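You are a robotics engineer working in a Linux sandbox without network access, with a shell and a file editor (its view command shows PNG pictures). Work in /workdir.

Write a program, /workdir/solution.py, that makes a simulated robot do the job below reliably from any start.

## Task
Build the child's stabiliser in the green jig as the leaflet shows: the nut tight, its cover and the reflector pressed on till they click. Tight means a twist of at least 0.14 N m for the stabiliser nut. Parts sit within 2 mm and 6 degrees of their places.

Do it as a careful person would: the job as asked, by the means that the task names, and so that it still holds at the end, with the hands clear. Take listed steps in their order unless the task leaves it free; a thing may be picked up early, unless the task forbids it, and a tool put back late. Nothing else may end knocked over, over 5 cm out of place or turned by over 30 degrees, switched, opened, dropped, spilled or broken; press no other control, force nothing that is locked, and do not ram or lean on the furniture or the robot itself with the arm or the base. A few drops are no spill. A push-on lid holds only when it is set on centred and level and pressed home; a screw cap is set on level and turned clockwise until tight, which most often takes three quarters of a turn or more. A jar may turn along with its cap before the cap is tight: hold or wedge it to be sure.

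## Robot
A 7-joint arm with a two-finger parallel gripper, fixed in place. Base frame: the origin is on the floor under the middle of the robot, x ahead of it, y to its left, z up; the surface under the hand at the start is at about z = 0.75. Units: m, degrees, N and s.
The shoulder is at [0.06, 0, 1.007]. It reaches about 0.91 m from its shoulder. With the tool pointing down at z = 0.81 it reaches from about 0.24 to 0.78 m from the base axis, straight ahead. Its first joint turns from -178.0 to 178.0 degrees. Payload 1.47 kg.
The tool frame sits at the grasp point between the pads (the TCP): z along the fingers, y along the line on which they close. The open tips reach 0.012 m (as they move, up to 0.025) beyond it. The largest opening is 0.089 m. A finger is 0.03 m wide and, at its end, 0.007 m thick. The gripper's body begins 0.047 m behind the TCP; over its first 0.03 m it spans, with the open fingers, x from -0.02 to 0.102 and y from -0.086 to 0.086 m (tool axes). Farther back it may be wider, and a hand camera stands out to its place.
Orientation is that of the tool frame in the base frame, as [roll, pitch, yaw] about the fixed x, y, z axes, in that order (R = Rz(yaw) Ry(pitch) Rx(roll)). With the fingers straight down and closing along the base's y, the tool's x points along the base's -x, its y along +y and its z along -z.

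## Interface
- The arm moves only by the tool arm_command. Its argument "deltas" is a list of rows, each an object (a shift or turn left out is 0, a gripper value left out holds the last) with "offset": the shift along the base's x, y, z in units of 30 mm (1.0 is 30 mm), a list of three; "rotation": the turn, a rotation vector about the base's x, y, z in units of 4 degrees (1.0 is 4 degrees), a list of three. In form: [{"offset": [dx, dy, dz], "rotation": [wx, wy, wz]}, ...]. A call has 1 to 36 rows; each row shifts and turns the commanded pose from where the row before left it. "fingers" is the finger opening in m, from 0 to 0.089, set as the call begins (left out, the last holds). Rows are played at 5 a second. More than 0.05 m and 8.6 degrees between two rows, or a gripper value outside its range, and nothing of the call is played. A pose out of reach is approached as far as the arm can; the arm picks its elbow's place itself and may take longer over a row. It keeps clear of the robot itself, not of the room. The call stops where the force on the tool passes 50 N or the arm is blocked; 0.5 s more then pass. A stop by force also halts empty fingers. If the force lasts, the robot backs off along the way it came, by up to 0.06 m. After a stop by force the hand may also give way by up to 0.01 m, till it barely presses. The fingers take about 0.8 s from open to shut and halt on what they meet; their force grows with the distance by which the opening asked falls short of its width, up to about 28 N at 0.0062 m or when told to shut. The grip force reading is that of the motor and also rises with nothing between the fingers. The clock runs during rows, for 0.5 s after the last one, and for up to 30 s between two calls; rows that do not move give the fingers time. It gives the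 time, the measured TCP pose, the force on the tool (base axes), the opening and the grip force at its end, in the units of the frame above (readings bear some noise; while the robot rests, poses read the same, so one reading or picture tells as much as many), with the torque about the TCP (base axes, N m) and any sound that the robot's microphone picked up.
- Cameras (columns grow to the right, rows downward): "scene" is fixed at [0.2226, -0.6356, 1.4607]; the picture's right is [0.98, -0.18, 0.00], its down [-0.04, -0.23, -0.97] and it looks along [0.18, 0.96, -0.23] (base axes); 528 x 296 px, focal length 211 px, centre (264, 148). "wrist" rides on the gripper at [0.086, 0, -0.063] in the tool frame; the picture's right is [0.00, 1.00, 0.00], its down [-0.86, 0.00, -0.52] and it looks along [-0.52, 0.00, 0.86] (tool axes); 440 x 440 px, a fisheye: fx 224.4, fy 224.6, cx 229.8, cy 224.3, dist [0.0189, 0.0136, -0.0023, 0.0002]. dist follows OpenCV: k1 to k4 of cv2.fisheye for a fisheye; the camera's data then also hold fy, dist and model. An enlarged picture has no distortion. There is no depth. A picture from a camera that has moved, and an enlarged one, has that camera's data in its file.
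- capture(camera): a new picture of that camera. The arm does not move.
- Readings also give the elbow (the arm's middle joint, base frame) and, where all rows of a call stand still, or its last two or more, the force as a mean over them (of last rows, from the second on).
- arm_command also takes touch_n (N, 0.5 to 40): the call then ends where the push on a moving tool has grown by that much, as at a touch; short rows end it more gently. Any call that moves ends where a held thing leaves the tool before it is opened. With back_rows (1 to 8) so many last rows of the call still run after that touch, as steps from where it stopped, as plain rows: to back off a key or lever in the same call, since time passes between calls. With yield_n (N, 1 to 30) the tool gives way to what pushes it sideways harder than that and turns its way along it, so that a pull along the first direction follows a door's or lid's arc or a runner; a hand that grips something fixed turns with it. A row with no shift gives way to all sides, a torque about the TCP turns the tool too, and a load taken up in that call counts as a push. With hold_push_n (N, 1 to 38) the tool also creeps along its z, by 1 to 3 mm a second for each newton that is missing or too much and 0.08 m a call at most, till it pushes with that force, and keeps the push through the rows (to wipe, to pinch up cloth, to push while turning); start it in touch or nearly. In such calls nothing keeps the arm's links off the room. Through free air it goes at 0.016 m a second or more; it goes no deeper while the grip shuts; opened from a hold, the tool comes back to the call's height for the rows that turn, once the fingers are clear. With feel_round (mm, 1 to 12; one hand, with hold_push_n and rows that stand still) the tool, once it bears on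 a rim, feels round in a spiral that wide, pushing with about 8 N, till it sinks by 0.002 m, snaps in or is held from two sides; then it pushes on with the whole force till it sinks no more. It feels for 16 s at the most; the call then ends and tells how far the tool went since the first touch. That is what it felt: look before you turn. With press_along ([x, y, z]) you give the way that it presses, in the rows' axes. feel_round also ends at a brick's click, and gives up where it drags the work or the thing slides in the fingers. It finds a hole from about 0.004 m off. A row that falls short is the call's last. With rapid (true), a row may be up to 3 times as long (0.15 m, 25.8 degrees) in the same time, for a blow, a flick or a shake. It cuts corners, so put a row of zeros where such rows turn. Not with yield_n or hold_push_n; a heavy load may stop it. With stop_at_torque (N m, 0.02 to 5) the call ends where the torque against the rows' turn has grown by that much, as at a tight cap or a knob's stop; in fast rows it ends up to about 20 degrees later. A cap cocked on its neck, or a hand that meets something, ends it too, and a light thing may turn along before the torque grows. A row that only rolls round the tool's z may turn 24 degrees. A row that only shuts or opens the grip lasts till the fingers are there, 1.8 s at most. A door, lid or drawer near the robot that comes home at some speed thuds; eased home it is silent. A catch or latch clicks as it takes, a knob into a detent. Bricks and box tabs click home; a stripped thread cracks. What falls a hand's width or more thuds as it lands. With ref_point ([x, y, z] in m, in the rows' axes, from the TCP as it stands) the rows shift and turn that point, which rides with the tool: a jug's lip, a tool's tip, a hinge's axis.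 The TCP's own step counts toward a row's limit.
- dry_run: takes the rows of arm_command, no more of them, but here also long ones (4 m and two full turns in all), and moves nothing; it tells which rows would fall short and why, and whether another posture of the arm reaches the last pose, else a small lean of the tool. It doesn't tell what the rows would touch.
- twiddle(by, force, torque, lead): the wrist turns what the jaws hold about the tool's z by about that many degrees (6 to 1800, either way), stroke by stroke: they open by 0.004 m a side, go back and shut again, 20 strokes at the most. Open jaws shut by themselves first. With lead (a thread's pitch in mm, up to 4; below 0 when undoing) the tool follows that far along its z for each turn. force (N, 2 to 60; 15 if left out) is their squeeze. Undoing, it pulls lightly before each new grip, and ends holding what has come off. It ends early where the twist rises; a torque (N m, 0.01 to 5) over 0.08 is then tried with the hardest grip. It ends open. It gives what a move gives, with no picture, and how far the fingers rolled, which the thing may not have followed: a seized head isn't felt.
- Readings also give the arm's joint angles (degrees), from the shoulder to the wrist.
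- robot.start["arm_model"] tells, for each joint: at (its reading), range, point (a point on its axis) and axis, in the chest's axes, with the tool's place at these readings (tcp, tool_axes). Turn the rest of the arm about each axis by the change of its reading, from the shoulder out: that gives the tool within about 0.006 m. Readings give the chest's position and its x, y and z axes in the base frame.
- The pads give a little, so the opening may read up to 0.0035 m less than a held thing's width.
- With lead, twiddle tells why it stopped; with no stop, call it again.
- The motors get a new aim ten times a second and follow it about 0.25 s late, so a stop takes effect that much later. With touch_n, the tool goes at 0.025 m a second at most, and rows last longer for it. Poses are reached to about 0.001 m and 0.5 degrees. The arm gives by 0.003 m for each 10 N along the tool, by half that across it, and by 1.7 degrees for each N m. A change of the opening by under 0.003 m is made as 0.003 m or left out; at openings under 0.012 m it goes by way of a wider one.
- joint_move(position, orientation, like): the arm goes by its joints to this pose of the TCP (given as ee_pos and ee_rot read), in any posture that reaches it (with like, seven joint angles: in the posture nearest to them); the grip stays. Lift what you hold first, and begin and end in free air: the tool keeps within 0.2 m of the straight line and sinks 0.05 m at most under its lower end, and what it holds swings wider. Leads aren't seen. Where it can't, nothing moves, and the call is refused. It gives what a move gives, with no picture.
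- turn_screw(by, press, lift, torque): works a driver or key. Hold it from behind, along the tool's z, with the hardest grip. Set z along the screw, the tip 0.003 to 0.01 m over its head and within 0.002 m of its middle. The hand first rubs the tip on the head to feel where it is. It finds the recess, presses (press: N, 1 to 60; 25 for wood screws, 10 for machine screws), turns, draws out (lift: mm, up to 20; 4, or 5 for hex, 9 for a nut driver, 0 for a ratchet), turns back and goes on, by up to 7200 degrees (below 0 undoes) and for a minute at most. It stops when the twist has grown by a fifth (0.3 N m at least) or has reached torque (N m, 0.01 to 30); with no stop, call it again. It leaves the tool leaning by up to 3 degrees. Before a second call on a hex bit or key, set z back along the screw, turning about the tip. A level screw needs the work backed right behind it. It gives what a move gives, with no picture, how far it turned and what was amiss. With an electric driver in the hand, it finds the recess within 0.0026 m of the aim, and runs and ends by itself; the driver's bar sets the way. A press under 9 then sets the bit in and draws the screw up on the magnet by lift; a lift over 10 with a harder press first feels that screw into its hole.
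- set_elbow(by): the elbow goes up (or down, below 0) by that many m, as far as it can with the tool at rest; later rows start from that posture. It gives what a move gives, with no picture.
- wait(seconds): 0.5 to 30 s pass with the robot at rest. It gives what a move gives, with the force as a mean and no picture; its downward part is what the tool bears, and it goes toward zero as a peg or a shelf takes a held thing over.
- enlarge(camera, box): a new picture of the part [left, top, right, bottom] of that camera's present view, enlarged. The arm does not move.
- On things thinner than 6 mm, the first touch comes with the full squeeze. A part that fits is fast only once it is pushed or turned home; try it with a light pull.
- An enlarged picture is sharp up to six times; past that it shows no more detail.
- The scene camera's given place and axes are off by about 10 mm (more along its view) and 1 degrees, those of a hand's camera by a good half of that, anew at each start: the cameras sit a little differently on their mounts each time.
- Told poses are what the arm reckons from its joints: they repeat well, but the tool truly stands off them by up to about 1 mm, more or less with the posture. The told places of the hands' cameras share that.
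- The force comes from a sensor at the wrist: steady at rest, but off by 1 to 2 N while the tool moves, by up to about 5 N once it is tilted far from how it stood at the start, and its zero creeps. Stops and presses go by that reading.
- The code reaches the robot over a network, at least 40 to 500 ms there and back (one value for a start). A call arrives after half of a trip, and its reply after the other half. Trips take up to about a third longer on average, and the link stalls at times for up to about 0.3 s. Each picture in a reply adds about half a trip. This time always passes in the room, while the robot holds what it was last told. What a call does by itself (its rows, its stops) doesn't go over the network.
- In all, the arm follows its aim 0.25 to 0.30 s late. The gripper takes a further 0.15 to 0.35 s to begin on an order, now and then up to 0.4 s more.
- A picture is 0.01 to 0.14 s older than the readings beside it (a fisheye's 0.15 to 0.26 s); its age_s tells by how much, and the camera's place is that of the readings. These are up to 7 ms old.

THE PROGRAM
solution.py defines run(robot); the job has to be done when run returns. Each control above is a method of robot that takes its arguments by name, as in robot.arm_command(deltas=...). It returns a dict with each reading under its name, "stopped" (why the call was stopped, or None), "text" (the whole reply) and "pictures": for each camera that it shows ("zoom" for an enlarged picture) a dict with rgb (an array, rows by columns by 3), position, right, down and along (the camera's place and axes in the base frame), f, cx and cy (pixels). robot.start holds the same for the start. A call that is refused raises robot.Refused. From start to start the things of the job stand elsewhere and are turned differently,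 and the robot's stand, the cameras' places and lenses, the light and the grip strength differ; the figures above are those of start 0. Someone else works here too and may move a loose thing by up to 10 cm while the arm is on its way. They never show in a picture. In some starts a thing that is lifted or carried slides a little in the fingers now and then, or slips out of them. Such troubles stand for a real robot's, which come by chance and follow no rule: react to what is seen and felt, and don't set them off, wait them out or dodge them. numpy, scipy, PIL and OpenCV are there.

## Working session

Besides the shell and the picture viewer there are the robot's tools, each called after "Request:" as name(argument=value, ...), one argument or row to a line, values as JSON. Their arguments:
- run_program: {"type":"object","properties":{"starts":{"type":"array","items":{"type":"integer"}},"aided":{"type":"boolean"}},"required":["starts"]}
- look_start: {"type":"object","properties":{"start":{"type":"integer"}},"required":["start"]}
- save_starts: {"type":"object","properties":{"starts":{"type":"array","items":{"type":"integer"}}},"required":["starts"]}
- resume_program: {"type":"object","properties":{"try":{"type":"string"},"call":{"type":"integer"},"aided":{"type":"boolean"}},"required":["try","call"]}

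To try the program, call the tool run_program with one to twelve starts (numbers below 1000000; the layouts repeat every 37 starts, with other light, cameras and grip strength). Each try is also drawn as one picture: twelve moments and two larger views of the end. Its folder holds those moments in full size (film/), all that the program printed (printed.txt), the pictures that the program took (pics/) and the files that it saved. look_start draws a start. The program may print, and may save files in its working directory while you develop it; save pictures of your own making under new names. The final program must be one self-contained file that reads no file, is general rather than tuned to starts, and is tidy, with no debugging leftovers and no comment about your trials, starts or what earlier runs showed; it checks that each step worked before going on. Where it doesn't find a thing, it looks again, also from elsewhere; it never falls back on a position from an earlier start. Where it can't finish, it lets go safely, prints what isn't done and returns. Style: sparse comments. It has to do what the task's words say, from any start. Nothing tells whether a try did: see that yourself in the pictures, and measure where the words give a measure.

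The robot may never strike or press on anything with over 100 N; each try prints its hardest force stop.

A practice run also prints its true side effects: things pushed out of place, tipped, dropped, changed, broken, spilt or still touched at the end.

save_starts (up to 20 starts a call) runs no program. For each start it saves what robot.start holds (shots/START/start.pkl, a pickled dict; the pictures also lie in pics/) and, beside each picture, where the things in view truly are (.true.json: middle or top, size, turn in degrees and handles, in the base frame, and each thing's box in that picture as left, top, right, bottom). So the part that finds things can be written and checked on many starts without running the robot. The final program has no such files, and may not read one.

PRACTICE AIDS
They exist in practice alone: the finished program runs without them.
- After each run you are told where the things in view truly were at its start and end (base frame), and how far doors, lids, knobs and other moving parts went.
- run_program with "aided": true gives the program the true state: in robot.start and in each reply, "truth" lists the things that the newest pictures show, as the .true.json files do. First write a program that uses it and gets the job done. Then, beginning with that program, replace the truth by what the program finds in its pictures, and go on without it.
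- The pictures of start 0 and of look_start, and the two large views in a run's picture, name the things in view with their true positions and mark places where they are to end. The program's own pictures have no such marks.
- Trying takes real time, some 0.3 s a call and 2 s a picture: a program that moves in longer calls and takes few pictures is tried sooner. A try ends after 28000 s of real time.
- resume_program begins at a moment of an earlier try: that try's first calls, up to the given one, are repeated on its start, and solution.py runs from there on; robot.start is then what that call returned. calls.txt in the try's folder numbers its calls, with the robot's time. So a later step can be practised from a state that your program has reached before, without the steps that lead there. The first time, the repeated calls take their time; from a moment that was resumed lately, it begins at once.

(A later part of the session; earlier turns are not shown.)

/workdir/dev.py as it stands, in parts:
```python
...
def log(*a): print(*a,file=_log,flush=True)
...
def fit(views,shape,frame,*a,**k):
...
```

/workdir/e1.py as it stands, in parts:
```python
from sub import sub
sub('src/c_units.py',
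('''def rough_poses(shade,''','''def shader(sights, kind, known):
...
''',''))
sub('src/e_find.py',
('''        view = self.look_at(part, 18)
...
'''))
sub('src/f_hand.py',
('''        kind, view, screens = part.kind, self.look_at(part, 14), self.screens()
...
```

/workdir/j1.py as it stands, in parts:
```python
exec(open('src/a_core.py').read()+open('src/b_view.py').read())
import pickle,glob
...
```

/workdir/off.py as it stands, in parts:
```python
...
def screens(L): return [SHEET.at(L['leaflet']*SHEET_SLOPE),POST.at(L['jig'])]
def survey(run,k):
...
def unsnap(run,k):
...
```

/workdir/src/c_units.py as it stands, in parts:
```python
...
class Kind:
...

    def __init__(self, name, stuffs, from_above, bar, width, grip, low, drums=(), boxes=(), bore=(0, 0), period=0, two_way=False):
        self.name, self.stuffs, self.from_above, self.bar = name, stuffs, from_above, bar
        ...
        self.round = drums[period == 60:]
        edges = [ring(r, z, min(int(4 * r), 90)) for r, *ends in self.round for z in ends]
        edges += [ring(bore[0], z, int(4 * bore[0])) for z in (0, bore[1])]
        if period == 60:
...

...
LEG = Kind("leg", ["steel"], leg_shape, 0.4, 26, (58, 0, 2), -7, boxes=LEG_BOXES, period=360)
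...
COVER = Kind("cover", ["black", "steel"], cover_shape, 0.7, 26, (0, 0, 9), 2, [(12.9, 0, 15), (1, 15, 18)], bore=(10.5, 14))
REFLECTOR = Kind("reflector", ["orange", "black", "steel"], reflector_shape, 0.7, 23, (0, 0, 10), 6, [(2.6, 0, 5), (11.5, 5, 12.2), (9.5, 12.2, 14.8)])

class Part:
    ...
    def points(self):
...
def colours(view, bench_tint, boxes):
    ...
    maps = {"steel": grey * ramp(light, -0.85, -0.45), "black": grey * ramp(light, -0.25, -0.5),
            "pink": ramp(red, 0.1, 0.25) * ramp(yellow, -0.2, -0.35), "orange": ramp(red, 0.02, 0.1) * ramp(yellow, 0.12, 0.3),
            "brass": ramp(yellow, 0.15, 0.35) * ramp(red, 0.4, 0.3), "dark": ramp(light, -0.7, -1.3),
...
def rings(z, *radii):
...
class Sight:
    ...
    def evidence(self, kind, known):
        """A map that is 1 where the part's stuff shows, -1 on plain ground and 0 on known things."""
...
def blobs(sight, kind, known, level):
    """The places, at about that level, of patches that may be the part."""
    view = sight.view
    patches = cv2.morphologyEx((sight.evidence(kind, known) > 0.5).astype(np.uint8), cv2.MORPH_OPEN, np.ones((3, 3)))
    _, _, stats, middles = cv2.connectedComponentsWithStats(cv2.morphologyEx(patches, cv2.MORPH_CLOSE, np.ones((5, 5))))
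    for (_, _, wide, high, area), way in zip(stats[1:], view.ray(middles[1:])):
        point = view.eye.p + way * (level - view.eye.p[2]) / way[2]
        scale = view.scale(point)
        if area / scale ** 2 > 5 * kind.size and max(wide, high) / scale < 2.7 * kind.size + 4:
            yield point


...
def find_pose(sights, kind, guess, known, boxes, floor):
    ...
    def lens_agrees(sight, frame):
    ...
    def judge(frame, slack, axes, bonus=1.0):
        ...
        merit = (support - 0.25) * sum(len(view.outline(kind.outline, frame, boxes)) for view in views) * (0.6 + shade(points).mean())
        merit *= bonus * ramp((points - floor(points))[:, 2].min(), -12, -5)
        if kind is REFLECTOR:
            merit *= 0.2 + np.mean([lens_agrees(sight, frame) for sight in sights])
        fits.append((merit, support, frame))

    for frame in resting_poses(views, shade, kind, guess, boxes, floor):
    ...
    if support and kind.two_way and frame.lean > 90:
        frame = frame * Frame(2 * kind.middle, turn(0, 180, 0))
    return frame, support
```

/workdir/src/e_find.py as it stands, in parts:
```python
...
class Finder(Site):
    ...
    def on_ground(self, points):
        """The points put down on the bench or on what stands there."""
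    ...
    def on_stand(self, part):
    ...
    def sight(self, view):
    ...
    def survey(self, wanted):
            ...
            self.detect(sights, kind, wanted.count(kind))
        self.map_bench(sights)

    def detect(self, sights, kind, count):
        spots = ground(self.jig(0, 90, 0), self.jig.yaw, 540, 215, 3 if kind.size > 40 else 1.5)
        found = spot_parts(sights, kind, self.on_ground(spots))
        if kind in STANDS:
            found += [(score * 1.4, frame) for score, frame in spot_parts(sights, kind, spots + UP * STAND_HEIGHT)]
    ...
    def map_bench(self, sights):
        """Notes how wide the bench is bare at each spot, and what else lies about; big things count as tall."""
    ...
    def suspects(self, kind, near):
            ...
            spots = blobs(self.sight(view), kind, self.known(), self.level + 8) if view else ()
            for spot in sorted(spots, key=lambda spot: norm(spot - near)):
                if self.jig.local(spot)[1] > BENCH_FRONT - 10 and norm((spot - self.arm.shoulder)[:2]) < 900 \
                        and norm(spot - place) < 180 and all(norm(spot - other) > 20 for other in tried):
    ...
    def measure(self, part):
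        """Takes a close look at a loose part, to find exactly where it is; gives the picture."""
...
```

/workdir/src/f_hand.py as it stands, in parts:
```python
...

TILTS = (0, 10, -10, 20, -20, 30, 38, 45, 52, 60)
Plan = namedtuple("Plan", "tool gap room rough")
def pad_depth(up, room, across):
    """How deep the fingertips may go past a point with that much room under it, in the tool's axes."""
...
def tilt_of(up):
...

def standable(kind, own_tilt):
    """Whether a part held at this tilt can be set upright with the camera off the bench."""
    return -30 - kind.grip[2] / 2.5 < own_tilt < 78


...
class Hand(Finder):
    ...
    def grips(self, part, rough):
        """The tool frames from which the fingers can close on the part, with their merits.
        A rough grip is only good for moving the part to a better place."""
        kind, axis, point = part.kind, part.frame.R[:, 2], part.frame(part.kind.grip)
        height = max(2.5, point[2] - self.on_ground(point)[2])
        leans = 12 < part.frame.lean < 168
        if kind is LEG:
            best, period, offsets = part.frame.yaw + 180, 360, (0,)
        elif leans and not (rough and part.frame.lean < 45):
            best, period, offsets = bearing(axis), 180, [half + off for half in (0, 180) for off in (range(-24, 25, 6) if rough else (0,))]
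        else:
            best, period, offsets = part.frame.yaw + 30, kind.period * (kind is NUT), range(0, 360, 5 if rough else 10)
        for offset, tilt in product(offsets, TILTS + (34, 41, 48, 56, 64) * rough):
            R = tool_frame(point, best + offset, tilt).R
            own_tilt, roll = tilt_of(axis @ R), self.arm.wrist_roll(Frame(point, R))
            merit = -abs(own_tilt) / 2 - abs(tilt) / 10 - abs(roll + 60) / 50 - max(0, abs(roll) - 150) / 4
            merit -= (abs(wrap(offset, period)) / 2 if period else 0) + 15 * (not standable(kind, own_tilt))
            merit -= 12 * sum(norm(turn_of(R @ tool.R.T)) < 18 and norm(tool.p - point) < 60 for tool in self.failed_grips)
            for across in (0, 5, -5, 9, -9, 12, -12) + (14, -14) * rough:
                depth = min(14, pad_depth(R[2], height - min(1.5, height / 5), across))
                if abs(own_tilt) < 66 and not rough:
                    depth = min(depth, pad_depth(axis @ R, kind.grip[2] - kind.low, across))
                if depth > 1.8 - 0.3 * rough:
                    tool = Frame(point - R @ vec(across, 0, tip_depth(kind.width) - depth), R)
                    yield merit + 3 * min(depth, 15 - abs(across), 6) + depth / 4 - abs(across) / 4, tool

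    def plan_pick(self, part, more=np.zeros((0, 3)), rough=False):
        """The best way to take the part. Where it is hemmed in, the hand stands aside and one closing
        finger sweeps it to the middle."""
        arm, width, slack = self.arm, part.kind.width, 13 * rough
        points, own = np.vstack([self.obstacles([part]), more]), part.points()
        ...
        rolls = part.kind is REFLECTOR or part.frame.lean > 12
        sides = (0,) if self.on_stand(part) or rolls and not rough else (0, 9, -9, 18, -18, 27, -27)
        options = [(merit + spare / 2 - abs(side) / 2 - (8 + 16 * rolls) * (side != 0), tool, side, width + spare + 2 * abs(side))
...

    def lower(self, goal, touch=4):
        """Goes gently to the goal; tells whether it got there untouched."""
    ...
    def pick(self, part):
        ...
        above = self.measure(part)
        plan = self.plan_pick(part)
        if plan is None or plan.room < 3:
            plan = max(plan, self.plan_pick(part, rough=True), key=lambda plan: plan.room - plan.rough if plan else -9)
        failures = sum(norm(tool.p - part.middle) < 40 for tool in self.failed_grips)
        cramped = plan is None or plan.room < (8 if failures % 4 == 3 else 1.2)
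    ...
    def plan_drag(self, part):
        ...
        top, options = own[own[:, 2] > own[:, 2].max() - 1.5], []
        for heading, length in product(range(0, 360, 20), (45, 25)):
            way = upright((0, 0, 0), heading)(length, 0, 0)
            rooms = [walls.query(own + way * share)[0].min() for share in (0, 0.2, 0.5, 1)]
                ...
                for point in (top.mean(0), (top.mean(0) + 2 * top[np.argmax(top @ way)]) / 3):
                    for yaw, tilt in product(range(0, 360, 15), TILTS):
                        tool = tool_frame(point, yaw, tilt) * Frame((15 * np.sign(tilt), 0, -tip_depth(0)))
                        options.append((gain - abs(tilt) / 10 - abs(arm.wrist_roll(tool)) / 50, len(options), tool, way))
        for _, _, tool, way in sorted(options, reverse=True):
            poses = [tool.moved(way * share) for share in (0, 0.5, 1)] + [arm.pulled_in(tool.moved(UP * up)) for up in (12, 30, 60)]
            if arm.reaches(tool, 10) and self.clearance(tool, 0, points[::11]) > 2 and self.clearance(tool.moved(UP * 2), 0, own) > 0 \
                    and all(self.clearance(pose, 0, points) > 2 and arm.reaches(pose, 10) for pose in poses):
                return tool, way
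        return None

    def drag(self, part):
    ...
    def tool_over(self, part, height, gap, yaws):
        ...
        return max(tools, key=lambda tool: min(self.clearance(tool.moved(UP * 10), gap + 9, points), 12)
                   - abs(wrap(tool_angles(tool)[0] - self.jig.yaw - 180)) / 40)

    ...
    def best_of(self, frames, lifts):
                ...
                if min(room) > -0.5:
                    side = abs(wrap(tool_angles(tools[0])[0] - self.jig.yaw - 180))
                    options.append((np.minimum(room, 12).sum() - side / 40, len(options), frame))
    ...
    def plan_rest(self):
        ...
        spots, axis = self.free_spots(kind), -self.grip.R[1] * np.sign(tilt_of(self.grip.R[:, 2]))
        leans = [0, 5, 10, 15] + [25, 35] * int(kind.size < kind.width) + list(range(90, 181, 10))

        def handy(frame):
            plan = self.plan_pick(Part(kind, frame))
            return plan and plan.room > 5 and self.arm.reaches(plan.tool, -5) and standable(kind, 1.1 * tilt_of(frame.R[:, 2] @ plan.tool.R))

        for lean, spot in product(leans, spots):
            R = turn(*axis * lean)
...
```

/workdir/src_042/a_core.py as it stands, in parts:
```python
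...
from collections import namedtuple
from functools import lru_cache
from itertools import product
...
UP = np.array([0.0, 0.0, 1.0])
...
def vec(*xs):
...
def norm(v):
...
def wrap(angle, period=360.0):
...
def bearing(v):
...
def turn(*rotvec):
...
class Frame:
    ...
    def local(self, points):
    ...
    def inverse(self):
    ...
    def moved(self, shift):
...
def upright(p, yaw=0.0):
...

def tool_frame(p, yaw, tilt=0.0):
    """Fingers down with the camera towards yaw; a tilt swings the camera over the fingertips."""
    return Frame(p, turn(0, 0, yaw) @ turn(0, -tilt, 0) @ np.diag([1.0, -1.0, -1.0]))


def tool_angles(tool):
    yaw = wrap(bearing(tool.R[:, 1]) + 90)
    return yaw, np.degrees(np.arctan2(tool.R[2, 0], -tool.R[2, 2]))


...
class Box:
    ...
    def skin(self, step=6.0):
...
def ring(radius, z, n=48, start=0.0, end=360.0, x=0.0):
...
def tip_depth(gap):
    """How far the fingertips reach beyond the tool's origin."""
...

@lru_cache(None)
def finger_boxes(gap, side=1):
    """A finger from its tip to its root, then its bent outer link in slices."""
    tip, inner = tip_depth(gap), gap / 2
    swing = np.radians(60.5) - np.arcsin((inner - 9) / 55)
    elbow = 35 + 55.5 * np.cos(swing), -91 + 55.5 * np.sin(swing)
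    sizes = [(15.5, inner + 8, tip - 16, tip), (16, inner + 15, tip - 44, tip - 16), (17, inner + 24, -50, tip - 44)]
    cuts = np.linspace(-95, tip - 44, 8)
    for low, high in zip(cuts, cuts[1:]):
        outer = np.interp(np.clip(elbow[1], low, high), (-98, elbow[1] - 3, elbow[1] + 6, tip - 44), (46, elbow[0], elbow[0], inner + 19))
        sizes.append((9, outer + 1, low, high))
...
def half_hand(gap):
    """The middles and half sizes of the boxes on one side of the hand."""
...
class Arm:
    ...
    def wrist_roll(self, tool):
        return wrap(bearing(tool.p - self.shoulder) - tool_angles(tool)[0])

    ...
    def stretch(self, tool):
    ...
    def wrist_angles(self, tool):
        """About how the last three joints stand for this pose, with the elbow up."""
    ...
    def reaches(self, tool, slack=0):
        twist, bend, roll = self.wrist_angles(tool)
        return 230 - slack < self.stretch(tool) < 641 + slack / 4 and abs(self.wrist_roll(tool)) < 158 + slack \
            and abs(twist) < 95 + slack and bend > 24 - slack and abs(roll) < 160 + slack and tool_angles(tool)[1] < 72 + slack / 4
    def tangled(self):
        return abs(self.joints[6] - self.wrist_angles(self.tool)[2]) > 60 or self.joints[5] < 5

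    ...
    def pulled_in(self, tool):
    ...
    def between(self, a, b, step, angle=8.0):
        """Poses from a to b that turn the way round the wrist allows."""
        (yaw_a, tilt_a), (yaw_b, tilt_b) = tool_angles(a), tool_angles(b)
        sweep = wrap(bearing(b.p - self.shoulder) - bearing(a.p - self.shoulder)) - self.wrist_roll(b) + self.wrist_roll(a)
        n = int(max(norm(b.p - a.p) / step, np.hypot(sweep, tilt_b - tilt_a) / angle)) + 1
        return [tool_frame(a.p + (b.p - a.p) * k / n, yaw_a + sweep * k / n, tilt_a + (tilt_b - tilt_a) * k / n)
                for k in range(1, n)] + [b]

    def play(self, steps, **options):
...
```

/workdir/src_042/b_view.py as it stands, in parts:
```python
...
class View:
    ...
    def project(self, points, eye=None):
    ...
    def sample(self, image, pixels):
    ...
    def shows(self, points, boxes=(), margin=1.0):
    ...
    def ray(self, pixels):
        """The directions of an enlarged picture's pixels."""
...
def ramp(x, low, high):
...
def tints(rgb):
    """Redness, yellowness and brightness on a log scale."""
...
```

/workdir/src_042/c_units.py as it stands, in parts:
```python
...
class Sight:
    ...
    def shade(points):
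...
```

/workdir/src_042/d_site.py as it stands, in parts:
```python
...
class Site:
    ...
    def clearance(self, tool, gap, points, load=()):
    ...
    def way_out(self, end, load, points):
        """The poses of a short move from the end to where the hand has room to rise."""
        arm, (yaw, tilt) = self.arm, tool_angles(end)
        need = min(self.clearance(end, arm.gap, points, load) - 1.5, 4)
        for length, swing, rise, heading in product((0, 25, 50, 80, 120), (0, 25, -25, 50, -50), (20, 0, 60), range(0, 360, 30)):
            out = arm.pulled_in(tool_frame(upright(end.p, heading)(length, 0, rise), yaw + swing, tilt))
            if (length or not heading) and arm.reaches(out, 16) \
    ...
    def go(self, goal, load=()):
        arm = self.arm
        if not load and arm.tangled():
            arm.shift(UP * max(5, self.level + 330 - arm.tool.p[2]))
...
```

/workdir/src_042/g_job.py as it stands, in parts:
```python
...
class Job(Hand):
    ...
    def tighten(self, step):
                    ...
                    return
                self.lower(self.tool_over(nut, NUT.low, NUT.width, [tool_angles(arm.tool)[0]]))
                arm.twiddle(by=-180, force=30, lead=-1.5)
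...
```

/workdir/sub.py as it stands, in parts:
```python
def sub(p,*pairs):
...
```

View /workdir/pics/a.png

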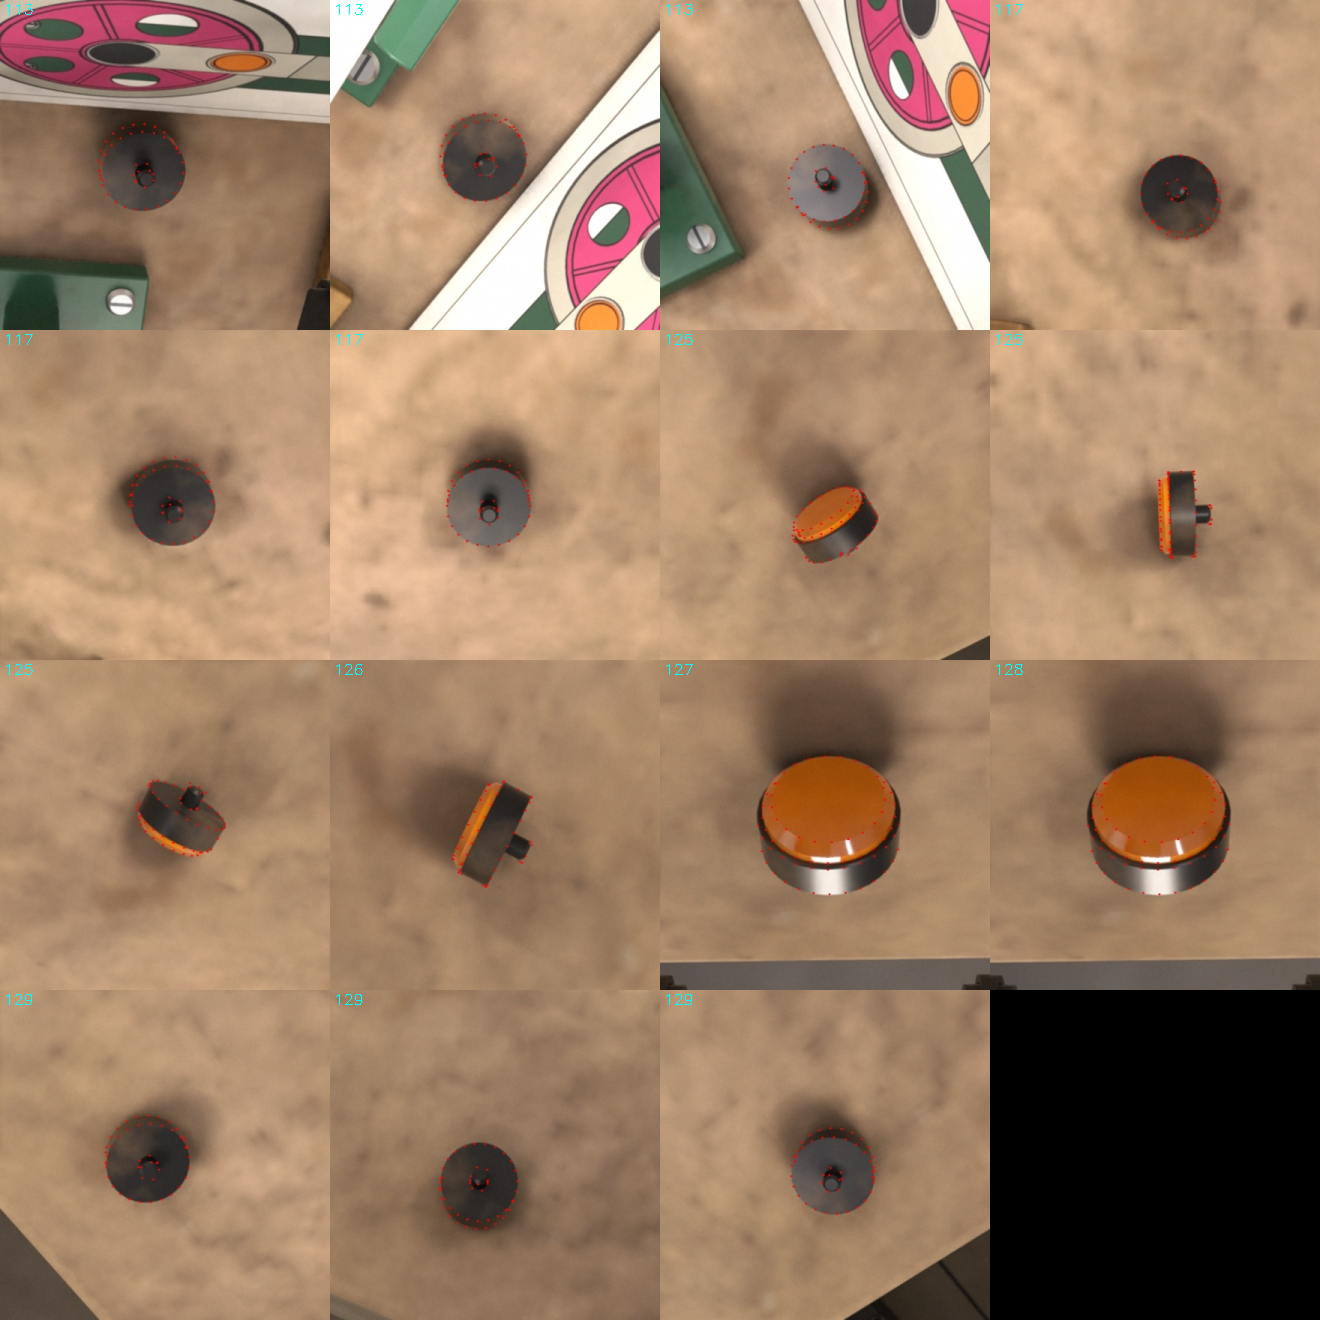

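```bash
cd /workdir; cat > t40.py <<'E'
from off import *
import os,re
for d in sorted(glob.glob('runs/0[3-4]*')):
    sv=sorted(glob.glob(d+'/survey*.pkl'))
    if not sv or not os.path.exists(d+'/log.txt'): continue
    L=[l for l in open(d+'/log.txt') if 'survey cpu' in l]
    if not L: continue
    S=survey(d[5:],re.findall(r'survey(\d+)',sv[0])[0]); jig=S['jig']
    def P(n): return [jig(*map(float,m)) for m in re.findall(n+r'\[(-?\d+),(-?\d+),(-?\d+)\]',L[0])]
    if not P('refl') or not P('wash') or not P('bush'): continue
    def T(pts):
        o=[]
        for v in S['views']:
            ok=v.shows(pts,screens(S))
            if ok.all(): o.append(np.array(tints(v.sample(v.smooth,v.project(pts)[None])[0])).T-S['tint'])
        return o
    r=T(P('refl')[0]+rings(15,2,5)); w=T(np.vstack([p+rings(-10,16,19) for p in P('wash')[:1]])); b=T(P('bush')[0]+rings(34,6.3))
    f=lambda o,q:' '.join(str(np.percentile(x,q,axis=0)[:2]) for x in o[:2])
    print(d[5:],S['tint'][:2],'lens',f(r,50),'| wood90',f(w,90))
E
python3 t40.py
```

```text
032_start0 [0.18 0.23] lens [0.37 1.19] [0.29 0.47] | wood90 [0.08 0.22] [0.09 0.22]
032_start11 [0.14 0.2 ] lens [0.21 0.68] | wood90 [0.09 0.24]
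032_start12 [0.1  0.19] lens [0.32 1.09] [0.29 0.72] | wood90 [0.12 0.26]
032_start14 [0.19 0.28] lens [0.31 1.12] [0.3  1.05] | wood90 [0.1  0.26] [0.09 0.24]
032_start7 [0.16 0.3 ] lens [0.23 0.66] [0.15 0.36] | wood90 [0.1  0.25] [0.09 0.25]
032_start9 [0.13 0.14] lens [0.15 0.48] [0.27 1.44] | wood90 [0.11 0.25] [0.09 0.22]
033_start37 [0.16 0.21] lens [0.25 0.86] [0.26 0.51] | wood90 [0.09 0.23] [0.09 0.23]
033_start39 [0.16 0.23] lens [0.37 1.38] [0.37 1.25] | wood90 [0.12 0.27]
033_start40 [0.19 0.22] lens [0.29 0.7 ] | wood90 [0.1  0.27] [0.1  0.25]
033_start43 [0.15 0.26] lens [0.35 1.86] [0.38 1.54] | wood90 [0.11 0.25] [0.12 0.26]
033_start44 [0.17 0.22] lens [0.36 0.78] [0.33 0.75] | wood90 [0.11 0.25] [0.11 0.25]
033_start46 [0.12 0.15] lens [0.33 0.86] [0.37 1.68] | wood90 [0.1  0.24] [0.1  0.22]
033_start47 [0.27 0.29] lens [0.15 0.62] [0.23 0.7 ] | wood90 [0.08 0.23] [0.09 0.22]
033_start48 [0.19 0.29] lens [0.18 0.49] | wood90 [0.12 0.25] [0.14 0.26]
033_start51 [0.22 0.23] lens [0.35 0.96] [0.38 1.33] | wood90 [0.11 0.24] [0.11 0.24]
033_start52 [0.15 0.22] lens [0.31 1.25] | wood90 [0.11 0.25] [0.09 0.23]
033_start54 [0.17 0.24] lens [0.36 1.96] [0.39 1.83] | wood90 [0.11 0.25] [0.11 0.24]
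033_start56 [0.19 0.2 ] lens [0.32 1.24] [0.35 1.56] | wood90 [0.1  0.24] [0.09 0.23]
034_start0 [0.18 0.23] lens [0.37 1.19] [0.3  0.51] | wood90 [0.09 0.22] [0.09 0.22]
034_start16 [0.18 0.21] lens [0.35 0.94] [0.3  0.48] | wood90 [0.11 0.25] [0.11 0.25]
034_start6 [0.16 0.24] lens [0.19 0.61] [0.28 0.81] | wood90 [0.1  0.24] [0.11 0.25]
034_start7 [0.16 0.3 ] lens [0.23 0.68] [0.13 0.3 ] | wood90 [0.1  0.26] [0.09 0.25]
034_start8 [0.18 0.26] lens [0.19 0.47] [0.19 0.63] | wood90 [0.1  0.23] [0.09 0.22]
034_start9 [0.13 0.14] lens [0.15 0.47] [0.27 1.46] | wood90 [0.1  0.25] [0.1  0.23]
039_start11 [0.14 0.19] lens [0.21 0.67] | wood90 [0.08 0.22] [0.08 0.23]
039_start12 [0.1  0.19] lens [0.29 0.93] [0.29 0.73] | wood90 [0.11 0.26]
039_start14 [0.19 0.28] lens [0.31 1.1 ] [0.3  1.08] | wood90 [0.1  0.26] [0.09 0.24]
039_start15 [0.17 0.26] lens [0.36 1.08] | wood90 [0.09 0.23] [0.09 0.23]
039_start17 [0.19 0.27] lens [0.39 1.85] [0.36 1.48] | wood90 [0.11 0.24]
039_start19 [0.22 0.28] lens [0.26 0.91] [0.32 1.19] | wood90 [0.1  0.24] [0.09 0.23]
040_start0 [0.18 0.23] lens [0.38 1.18] [0.28 0.47] | wood90 [0.09 0.22] [0.08 0.22]
040_start15 [0.17 0.26] lens [0.36 1.03] | wood90 [0.09 0.23] [0.09 0.23]
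040_start16 [0.18 0.21] lens [0.36 0.94] [0.29 0.48] | wood90 [0.12 0.27]
040_start19 [0.22 0.28] lens [0.25 0.9 ] [0.31 1.19] | wood90 [0.1  0.24] [0.1  0.24]
044_start20 [0.18 0.28] lens [0.29 0.95] | wood90 [0.1  0.24] [0.09 0.22]
044_start21 [0.1  0.19] lens [0.38 1.47] [0.36 1.94] | wood90 [0.1  0.23] [0.1  0.23]
044_start22 [0.15 0.21] lens [0.35 0.75] [0.31 0.48] | wood90 [0.1  0.23] [0.1  0.22]
044_start23 [0.2  0.23] lens [0.19 0.55] [0.1  0.35] | wood90 [0.1  0.23] [0.09 0.23]
044_start24 [0.12 0.18] lens [0.31 0.99] [0.24 0.9 ] | wood90 [0.1  0.23] [0.09 0.23]
044_start25 [0.19 0.27] lens [0.25 0.49] [0.29 0.92] | wood90 [0.11 0.23] [0.1  0.22]
```

```bash
cd /workdir; cat > t41.py <<'E'
from off import *
s=unsnap('044_start22',1); arm=s.arm
part=Part(REFLECTOR,s.jig*upright((308.9,154.3,0.2)))
print(s.jig.local(s.leaflet.p),s.leaflet.yaw-s.jig.yaw,s.jig.local(arm.shoulder),norm((part.middle-arm.shoulder)[:2]))
for b in s.stands: print(s.jig.local(b.frame(b.middle)),b.half)
B=s.jig.local(s.bulk); print(B[norm(B[:,:2]-(309,154))<130].round())
groups={'leaf':s.leaflet(LEAFLET_POINTS),'stands':np.vstack([b.skin() for b in s.stands]),'bulk':s.bulk}
top=part.frame(0,0,14.8)
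for tilt in (38,45,52,60):
  for yaw in range(0,360,10):
    tool=tool_frame(top,yaw,tilt)*Frame((15,0,-tip_depth(0)))
    if arm.reaches(tool,10): print(tilt,yaw-round(s.jig.yaw),round(arm.stretch(tool)),{k:round(s.clearance(tool,0,p),1) for k,p in groups.items()},round(s.clearance(tool.moved(UP*2),0,part.points()),1))
E
python3 t41.py | cut -c1-200 | sed 's/np.float64//g'
```

```text
[55.87 82.17  0.  ] -0.15989255770000455 [ -37.65 -626.86  257.29] 854.5641843811876
[256.5 -69.5   5. ] [25. 25.  5.]
[256.5 -69.5  17. ] [3. 3. 7.]
[301.5 -66.5   5. ] [25. 25.  5.]
[301.5 -66.5  17. ] [3. 3. 7.]
[346.5 -62.    5. ] [25. 25.  5.]
[346.5 -62.   17. ] [3. 3. 7.]
[285.92  20.92   4.  ] [80. 22.  4.]
[234.11  16.38  14.  ] [12. 22.  6.]
[349.67  26.51  32.  ] [14. 22. 24.]
[[437. 171.  78.]]
38 65 643 {'leaf': (-14.8), 'stands': (24.7), 'bulk': (24.7)} 1.7
45 45 636 {'leaf': (-14.8), 'stands': (24.6), 'bulk': (24.6)} 1.7
45 55 629 {'leaf': (-15.3), 'stands': (24.6), 'bulk': (24.6)} 1.7
45 85 634 {'leaf': (-1.6), 'stands': (16.1), 'bulk': (24.6)} 1.7
52 45 624 {'leaf': (-15.5), 'stands': (24.6), 'bulk': (24.6)} 1.6
52 85 622 {'leaf': (-3.8), 'stands': (13.5), 'bulk': (24.6)} 1.6
52 95 632 {'leaf': (-1.1), 'stands': (-2.5), 'bulk': (24.6)} 1.6
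52 395 635 {'leaf': (-14.8), 'stands': (24.6), 'bulk': (24.6)} 1.6
60 95 623 {'leaf': (-1.7), 'stands': (-2.5), 'bulk': (24.6)} 1.6
60 105 640 {'leaf': (3.7), 'stands': (-15.8), 'bulk': (24.6)} 1.6
60 395 626 {'leaf': (-15.4), 'stands': (24.6), 'bulk': (24.6)} 1.6
```

```bash
cd /workdir; cp -r src src_044; cat > e2.py <<'E'
from sub import sub
sub('src/a_core.py',
('''def tool_frame(p, yaw, tilt=0.0):
    """Fingers down with the camera towards yaw; a tilt swings the camera over the fingertips."""
    return Frame(p, turn(0, 0, yaw) @ turn(0, -tilt, 0) @ np.diag([1.0, -1.0, -1.0]))


def tool_angles(tool):
    yaw = wrap(bearing(tool.R[:, 1]) + 90)
    return yaw, np.degrees(np.arctan2(tool.R[2, 0], -tool.R[2, 2]))
''','''def tool_frame(p, yaw, tilt=0.0, cant=0.0):
    """Fingers down with the camera towards yaw; a tilt swings the camera over the fingertips, a cant lifts one finger."""
    return Frame(p, turn(0, 0, yaw) @ turn(0, -tilt, 0) @ turn(180 - cant, 0, 0))


def tool_angles(tool):
    x, y, z = tool.R[2]
    return vec(tool.yaw, *np.degrees([np.arctan2(x, np.hypot(y, z)), np.arctan2(y, -z)]))
'''),
('''        return wrap(bearing(tool.p - self.shoulder) - tool_angles(tool)[0])''','''        return wrap(bearing(tool.p - self.shoulder) - tool.yaw)'''),
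('''        return abs(self.joints[6] - self.wrist_angles(self.tool)[2]) > 60 or self.joints[5] < 5''',
'''        return abs(self.joints[6] - self.wrist_angles(self.tool)[2]) > 60 or self.joints[5] < 5 or abs(self.joints[2]) > 95'''),
('''        (yaw_a, tilt_a), (yaw_b, tilt_b) = tool_angles(a), tool_angles(b)
        sweep = wrap(bearing(b.p - self.shoulder) - bearing(a.p - self.shoulder)) - self.wrist_roll(b) + self.wrist_roll(a)
        n = int(max(norm(b.p - a.p) / step, np.hypot(sweep, tilt_b - tilt_a) / angle)) + 1
        return [tool_frame(a.p + (b.p - a.p) * k / n, yaw_a + sweep * k / n, tilt_a + (tilt_b - tilt_a) * k / n)
                for k in range(1, n)] + [b]
''','''        angles, sweep = tool_angles(a), tool_angles(b) - tool_angles(a)
        sweep[0] = wrap(bearing(b.p - self.shoulder) - bearing(a.p - self.shoulder)) - self.wrist_roll(b) + self.wrist_roll(a)
        n = int(max(norm(b.p - a.p) / step, norm(sweep) / angle)) + 1
        return [tool_frame(a.p + (b.p - a.p) * k / n, *angles + sweep * k / n) for k in range(1, n)] + [b]
'''))
sub('src/d_site.py',
('''        arm, (yaw, tilt) = self.arm, tool_angles(end)
''','''        arm = self.arm
'''),
('''tool_frame(upright(end.p, heading)(length, 0, rise), yaw + swing, tilt))''','''Frame(upright(end.p, heading)(length, 0, rise), turn(0, 0, swing) @ end.R))'''))
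sub('src/g_job.py',("[tool_angles(arm.tool)[0]]","[arm.tool.yaw]"))
sub('src/f_hand.py',
("abs(wrap(tool_angles(tool)[0] - self.jig.yaw - 180))","abs(wrap(tool.yaw - self.jig.yaw - 180))"),
("abs(wrap(tool_angles(tools[0])[0] - self.jig.yaw - 180))","abs(wrap(tools[0].yaw - self.jig.yaw - 180))"))
E
python3 e2.py; grep -n "tool_angles" src/*.py; python3 - <<'E'
from off import *
for a in [(30,20,10),(-170,60,-12),(100,-30,25)]:
    t=tool_frame((0,0,0),*a); print(tool_angles(t),t.R[2])
E
```

```text
src/a_core.py:88:def tool_angles(tool):
src/a_core.py:255:            and abs(twist) < 95 + slack and bend > 24 - slack and abs(roll) < 160 + slack and tool_angles(tool)[1] < 72 + slack / 4
src/a_core.py:291:        angles, sweep = tool_angles(a), tool_angles(b) - tool_angles(a)
src/d_site.py:114:        rows = 7 if max(tool_angles(pose)[1] for pose in way) > 40 else 34
[30. 20. 10.] [ 0.34  0.16 -0.93]
[-170.   60.  -12.] [ 0.87 -0.1  -0.49]
[100. -30.  25.] [-0.5   0.37 -0.78]
```

```bash
cd /workdir; cat > e3.py <<'E'
from sub import sub
sub('src/a_core.py',
("from functools import lru_cache","from contextlib import suppress\nfrom functools import lru_cache"),
('''        twist, bend, roll = self.wrist_angles(tool)
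        return 230''','''        (twist, bend, roll), (_, tilt, cant) = self.wrist_angles(tool), tool_angles(tool)
        return 230'''),
("and tool_angles(tool)[1] < 72 + slack / 4","and tilt < 72 + slack / 4 and abs(cant) < 50"))
sub('src/c_units.py',
("bore=(0, 0), period=0, two_way=False):","bore=(0, 0), rims=(), period=0, two_way=False):"),
('''        edges = [ring(r, z, min(int(4 * r), 90)) for r, *ends in self.round for z in ends]
''','''        edges = [ring(r, z, min(int(4 * r), 90)) for r, z in rims or [(r, z) for r, *ends in self.round for z in ends]]
'''),
('''[(2.6, 0, 5), (11.5, 5, 12.2), (9.5, 12.2, 14.8)])''','''[(2.6, 0, 5), (11.5, 5, 12.2), (9.5, 12.2, 14.8)],
                 rims=[(2.5, 0), (11.5, 5.05), (11.5, 11.65), (10.62, 12.1), (8.92, 15)])'''),
('ramp(yellow, 0.12, 0.3)','ramp(yellow, 0.26, 0.4)'),
('''    """The places, at about that level, of patches that may be the part."""
    view = sight.view
    patches = cv2.morphologyEx((sight.evidence(kind, known) > 0.5).astype(np.uint8), cv2.MORPH_OPEN, np.ones((3, 3)))
    _, _, stats, middles = cv2.connectedComponentsWithStats(cv2.morphologyEx(patches, cv2.MORPH_CLOSE, np.ones((5, 5))))
    for (_, _, wide, high, area), way in zip(stats[1:], view.ray(middles[1:])):
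        point = view.eye.p + way * (level - view.eye.p[2]) / way[2]
        scale = view.scale(point)
        if area / scale ** 2 > 5 * kind.size and max(wide, high) / scale < 2.7 * kind.size + 4:
            yield point
''','''    """The places, at about that level, of patches that may be the part, and whether they are of its main stuff."""
    view, alike = sight.view, sight.evidence(kind, known) > 0.5
    for main, image in ((True, alike & (sight.maps[kind.stuffs[0]] > 0.5)), (False, alike)):
        patches = cv2.morphologyEx(image.astype(np.uint8), cv2.MORPH_OPEN, np.ones((3, 3)))
        _, _, stats, middles = cv2.connectedComponentsWithStats(cv2.morphologyEx(patches, cv2.MORPH_CLOSE, np.ones((5, 5))))
        for (_, _, wide, high, area), way in zip(stats[1:], view.ray(middles[1:])):
            point = view.eye.p + way * (level - view.eye.p[2]) / way[2]
            scale = view.scale(point)
            if area / scale ** 2 > 5 * kind.size and max(wide, high) / scale < 2.7 * kind.size + 4:
                yield point, main
'''),
('''        merit *= bonus * ramp((points - floor(points))[:, 2].min(), -12, -5)
        if kind is REFLECTOR:
            merit *= 0.2 + np.mean([lens_agrees(sight, frame) for sight in sights])
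        fits.append((merit, support, frame))
''','''        height = (points - floor(points))[:, 2].min()
        borne = ramp(height, -12, -5) * ramp(min(height, cKDTree(known).query(points)[0].min()), 35, 22)
        if kind is REFLECTOR:
            merit *= 0.2 + np.mean([lens_agrees(sight, frame) for sight in sights])
        fits.append((merit * bonus * borne, support * borne, frame))
'''),
('''        frame = frame * Frame(2 * kind.middle, turn(0, 180, 0))
    return frame, support''','''        frame = frame * Frame(2 * kind.middle, turn(0, 180, 0))
    if support > 0.3 and frame.lean < 45:
        frame, support = max((frame, support), fit(views, kind.shape, frame, (1, 1, 1, 4, 4, spin / 5), (0.8, 0.5, 0.3), boxes, frame.R), key=lambda f: f[1])
    return frame, support and support * ramp(shade(frame(kind.body)).mean(), -0.1, 0.25)'''))
sub('src/e_find.py',
('''        self.map_bench(sights)

''','''        self.map_bench(sights)
        for cover in [part for part in self.loose if part.kind is COVER]:  # from afar, an upturned reflector looks the same
            with suppress(Trouble):
                self.measure(cover)

'''),
('''            for spot in sorted(spots, key=lambda spot: norm(spot - near)):
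''','''            for spot, _ in sorted(spots, key=lambda spot: norm(spot[0] - near) - 150 * spot[1]):
'''))
sub('src/f_hand.py',
('TILTS = (0, 10, -10, 20, -20, 30, 38, 45, 52, 60)','TILTS = (0, 10, -10, 20, -20, 30, 38, 45, 52, 60, 64)'),
('''def standable(kind, own_tilt):
    """Whether a part held at this tilt can be set upright with the camera off the bench."""
    return -30 - kind.grip[2] / 2.5 < own_tilt < 78
''','''def landings(kind, grip):
    """The leans at which a part that sits so in the hand can be let go, each after its cost; the best first.
    It drops by as much as the fingertips reach below it."""
    squat, own_tilt = kind.size < kind.width, tilt_of(grip.R[:, 2])
    leans = vec(0, 5, 10, 15, *[29] * int(squat), *range(90, 181, 10))
    tilts = own_tilt - np.sign(own_tilt) * leans
    ups = np.array([np.sin(np.radians(tilts)), 0 * tilts, -np.cos(np.radians(tilts))])
    middles, halves = half_hand(kind.width)
    below = (grip(kind.body) @ ups).min(0) - middles @ ups + halves @ np.abs(ups)
    costs = np.where(leans < 90, leans / (6 if squat else 2), leans / 2 - 25) + 5 * np.maximum(below.max(0) - 0.5, 0)
    possible = (below[2:].max(0) < 0) & (np.abs(tilts) < 72)
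    return sorted(zip(costs[possible], leans[possible]))
'''),
('''        A rough grip is only good for moving the part to a better place."""
        kind, axis, point = part.kind, part.frame.R[:, 2], part.frame(part.kind.grip)
        height = max(2.5, point[2] - self.on_ground(point)[2])
        leans = 12 < part.frame.lean < 168
        if kind is LEG:
            best, period, offsets = part.frame.yaw + 180, 360, (0,)
        elif leans and not (rough and part.frame.lean < 45):
''','''        A rough grip is only good for moving the part to a better place; the roughest are canted."""
        kind, axis, lean = part.kind, part.frame.R[:, 2], part.frame.lean
        point = part.frame(kind.grip if lean < 135 else UP * (kind.low + 1.2))
        height = max(2.5, point[2] - self.on_ground(point)[2])
        if kind is LEG:
            best, period, offsets = part.frame.yaw + 180, 360, (0, 180)
        elif 12 < lean < 168 and not (rough and lean < 45):
'''),
('''        for offset, tilt in product(offsets, TILTS + (34, 41, 48, 56, 64) * rough):
            R = tool_frame(point, best + offset, tilt).R
''','''        for offset, tilt, cant in product(offsets, TILTS + (34, 41, 48, 56) * bool(rough), (10, -10, 20, -20) if rough > 1 else (0,)):
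            R = tool_frame(point, best + offset, tilt, cant).R
'''),
('''            merit -= (abs(wrap(offset, period)) / 2 if period else 0) + 15 * (not standable(kind, own_tilt))
''','''            merit -= (abs(wrap(offset, period)) / 2 if period else 0) + abs(cant) / 3
'''),
('''            for across in (0, 5, -5, 9, -9, 12, -12) + (14, -14) * rough:
                depth = min(14, pad_depth(R[2], height - min(1.5, height / 5), across))
                if abs(own_tilt) < 66 and not rough:
                    depth = min(depth, pad_depth(axis @ R, kind.grip[2] - kind.low, across))
                if depth > 1.8 - 0.3 * rough:
                    tool = Frame(point - R @ vec(across, 0, tip_depth(kind.width) - depth), R)
                    yield merit + 3 * min(depth, 15 - abs(across), 6) + depth / 4 - abs(across) / 4, tool

    def plan_pick(self, part, more=np.zeros((0, 3)), rough=False):''','''            for across in (0, 5, -5, 9, -9, 12, -12) + (14, -14) * bool(rough):
                deepest = min(14, pad_depth(R[2], height - min(1.5, height / 5) - (kind.width / 2 + 12) * abs(R[2, 1]), across))
                if abs(own_tilt) < 66 and lean < 45 and not rough:
                    deepest = min(deepest, pad_depth(axis @ R, kind.grip[2] - kind.low, across))
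                options = []
                for depth in {deepest, min(deepest, 4), min(deepest, 2)} if lean > 45 else {deepest}:
                    if depth > (1.5 + kind.width / 2 * abs(R[2, 1]) if rough else 1.8):
                        tool = Frame(point - R @ vec(across, 0, tip_depth(kind.width) - depth), R)
                        costs = [cost for cost, _ in landings(kind, tool.inverse() * part.frame)] if lean > 45 else [0]
                        options.append((merit + 3 * min(depth, 15 - abs(across), 6) + depth / 4 - abs(across) / 4 - min(costs, default=80), tool))
                yield from sorted(options, key=lambda option: -option[0])[:1]

    def plan_pick(self, part, more=np.zeros((0, 3)), rough=0):'''),
("part.kind.width, 13 * rough","part.kind.width, 13 * bool(rough)"),
("if self.on_stand(part) or rolls and not rough else","if self.on_stand(part) or rolls and not rough or rough > 1 else"),
('''        plan = self.plan_pick(part)
        if plan is None or plan.room < 3:
            plan = max(plan, self.plan_pick(part, rough=True), key=lambda plan: plan.room - plan.rough if plan else -9)
''','''        plan = self.best_plan(part)
'''),
('''    def lower(self, goal, touch=4):''','''    def best_plan(self, part):
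        plan = self.plan_pick(part)
        for rough, wanted_room in ((1, 3), (2, 1.5)):
            if plan is None or plan.room < wanted_room:
                plan = max(plan, self.plan_pick(part, rough=rough), key=lambda plan: plan.room - plan.rough if plan else -9)
        return plan

    def lower(self, goal, touch=4):'''),
('''                    for yaw, tilt in product(range(0, 360, 15), TILTS):
                        tool = tool_frame(point, yaw, tilt) * Frame((15 * np.sign(tilt), 0, -tip_depth(0)))
                        options.append((gain - abs(tilt) / 10 - abs(arm.wrist_roll(tool)) / 50, len(options), tool, way))
        for _, _, tool, way in sorted(options, reverse=True):
            poses = [tool.moved(way * share) for share in (0, 0.5, 1)] + [arm.pulled_in(tool.moved(UP * up)) for up in (12, 30, 60)]
            if arm.reaches(tool, 10) and self.clearance(tool, 0, points[::11]) > 2 and self.clearance(tool.moved(UP * 2), 0, own) > 0 \\
                    and all(self.clearance(pose, 0, points) > 2 and arm.reaches(pose, 10) for pose in poses):
                return tool, way
        return None
''','''                    options += [(gain - cost, len(options) + k, tool, way) for k, (cost, tool) in enumerate(presses(tuple(point)))]
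        for _, _, tool, way in sorted(options, reverse=True):
            poses = [tool.moved(way * share) for share in (1, 0.5, 0)] + [arm.pulled_in(tool.moved(UP * up)) for up in (12, 30, 60)]
            if all(self.clearance(pose, 0, points) > 2 and arm.reaches(pose, 10) for pose in poses):
                return tool, way
        return None
'''),
('''        for heading, length in product(range(0, 360, 20), (45, 25)):
''','''
        @lru_cache(None)
        def presses(point):
            tools = [(abs(tilt) / 10 + abs(cant) / 3, tool_frame(point, yaw, tilt, cant) * Frame((15 * np.sign(tilt), 8 * np.sign(cant), -tip_depth(0))))
                     for yaw, tilt, cant in product(range(0, 360, 15), TILTS, (0, 20, -20, 40, -40))]
            return [(cost + abs(arm.wrist_roll(tool)) / 50, tool) for cost, tool in tools if arm.reaches(tool, 10)
                    and self.clearance(tool, 0, points[::5]) > 2 and self.clearance(tool.moved(UP * 2), 0, own) > 0]

        for heading, length in product(range(0, 360, 20), (45, 25)):
'''),
('''        leans = [0, 5, 10, 15] + [25, 35] * int(kind.size < kind.width) + list(range(90, 181, 10))
''',''),
('''            return plan and plan.room > 5 and self.arm.reaches(plan.tool, -5) and standable(kind, 1.1 * tilt_of(frame.R[:, 2] @ plan.tool.R))

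        for lean, spot in product(leans, spots):''','''            return plan and plan.room > 5 and self.arm.reaches(plan.tool, -5) and any(cost < 8 for cost, _ in landings(kind, plan.tool.inverse() * frame))

        for (_, lean), spot in product(landings(kind, self.grip), spots):'''))
E
python3 e3.py; ./mk.sh; cat t38.py; cat ev.py | head -60
```

```text
from off import *
s=unsnap('039_start12',1); arm=s.arm
def stand(F,n=0):
    p=Part(BOLT,F,True); t=time.time(); pl=s.plan_pick(p)
    if pl is None or pl.room<3: pl=max(pl,s.plan_pick(p,rough=True),key=lambda plan: plan.room-plan.rough if plan else -9)
    if not pl: return 'noplan'
    s.held=p; s.grip=squared(pl.tool.inverse()*F,BOLT); arm.gap=10; arm.tool=pl.tool.moved(UP*20)
    f=s.plan_rest(); print('  ',np.round(tool_angles(pl.tool)),round(pl.room,1),'->',s.jig.local(f.p).round(),round(f.lean),np.round(tool_angles(s.tool_for(f))),round(time.time()-t,1))
    s.held=None
    return n if f.lean<20 or n>3 else stand(f,n+1)
s.loose=[p for p in s.loose if p.kind is not BOLT]; s.failed_grips=[]
for u,v in ((175,-45),(-100,-70),(60,50)):
  for yaw in range(0,360,60):
    R=turn(0,0,s.jig.yaw+yaw)@turn(0,94,0); F=Frame(s.jig(u,v,9)-R[:,2]*30*(u!=175),R)
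    if min(b.at(F).distance(s.obstacles()).min() for b in BOLT.boxes)<0: continue
    print(u,v,yaw,stand(F))
s=unsnap('034_start9',2); t=time.time(); print(len(s.way_to(s.failed_grips[-1].moved(UP*31))),time.time()-t)
exec(open('/workdir/off.py').read())
import os
from multiprocessing import Pool
cv2.setNumThreads(1)
def un(x):
    if isinstance(x,list): return [un(v) for v in x]
    if isinstance(x,tuple) and x and isinstance(x[0],str):
        if x[0]=='K': return globals()[x[1].upper()]
        if x[0]=='F': return Kind(x[1],[],None,0,0,(0,0,0),0,x[2])
        if x[0]=='S': return [s for s in STEPS if s.name==x[1]][0]
        if x[0]=='D': return {un(a):un(b) for a,b in x[1]}
        if x[0]=='O':
            o=object.__new__(globals()[x[1]]); vars(o).update({k:un(v) for k,v in x[2].items()}); return o
    return x
def sample(f):
    d=pickle.load(open(f,'rb')); s=un(d['job']); s.camera.arm=s.arm
    for k,v in dict(finds=[]).items():
        if not hasattr(s,k): setattr(s,k,v)
    s.fakes=[p for p in s.loose if p.kind.from_above is None]
    s.loose=[p for p in s.loose if p.kind.from_above is not None or p.kind.name not in ('leg','wheel')]
    return d,s,globals()[d['kind'].upper()],[mk(v) for v in d['views']]
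def one(f):
    d,s,kind,views=sample(f); t=d['truth']; c=vec(*t['centre'])*1e3; t0=time.process_time()
    name=f.split('/')[-2][:3]+'_'+f.split('/')[-2].split('start')[1]+'_'+f[-6:-4]
    if len(views)<2 or c[2]<700: return name,kind.name,None
    sights=[s.sight(v) for v in views]
    F,sup=s.pose_of(kind,sights,d['guess']) if hasattr(s,'pose_of') else find_pose(sights,kind,d['guess'],s.known(),s.screens(),s.on_ground)
    ims=[draw(v,F(v.outline(kind.outline,F)[::2,:3]),k=1) if F else v.rgb for v in views]
    cv2.imwrite(f'/workdir/pics/ev/{name}.jpg',np.hstack(ims)[...,::-1])
    if F is None: return name,kind.name,(999,999,0,t['tilt'],0,0,s.jig.local(c))
    tl=t['tilt']; dl=abs(F.lean-tl)
    if kind.two_way: dl=min(dl,abs(180-F.lean-tl))
    return name,kind.name,(norm(F(kind.middle)-c),dl,sup,tl,F.lean,time.process_time()-t0,s.jig.local(c),SHOWN.get(id(F),9) if "SHOWN" in globals() else 9)
if __name__=='__main__':
    os.makedirs('/workdir/pics/ev',exist_ok=True)
    fs=sorted(glob.glob('/workdir/runs/*/d[0-9][0-9].pkl'))
    if len(sys.argv)>1: fs=[f for f in fs if any(a in (f.split('/')[-2][:3]+'_'+f.split('/')[-2].split('start')[1]+'_'+f[-6:-4]) or a==pickle.load(open(f,'rb'))['kind'] for a in sys.argv[1:])]
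    with Pool(2) as p: R=p.map(one,fs,1)
    good={}
    for n,k,r in sorted(R,key=lambda r:r[1]):
        if r is None: continue
        ok=r[0]<3.5 and r[1]<9
        good.setdefault(k,[]).append((ok,r[2],r[5],r[-1] if len(r)>7 else 9))
        if not ok: print(n,k,'err %.1f dl %.0f sup %.2f true %.0f est %.0f'%r[:5],r[6].round())
    for k,v in good.items(): print(k,sum(x[0] for x in v),'/',len(v),'sup',np.round(sorted(x[1] for x in v if x[0]),2)[:6],'cpu %.1f'%max(x[2] for x in v),'shown',np.round(sorted(x[3] for x in v if x[0]),2)[:4])
```

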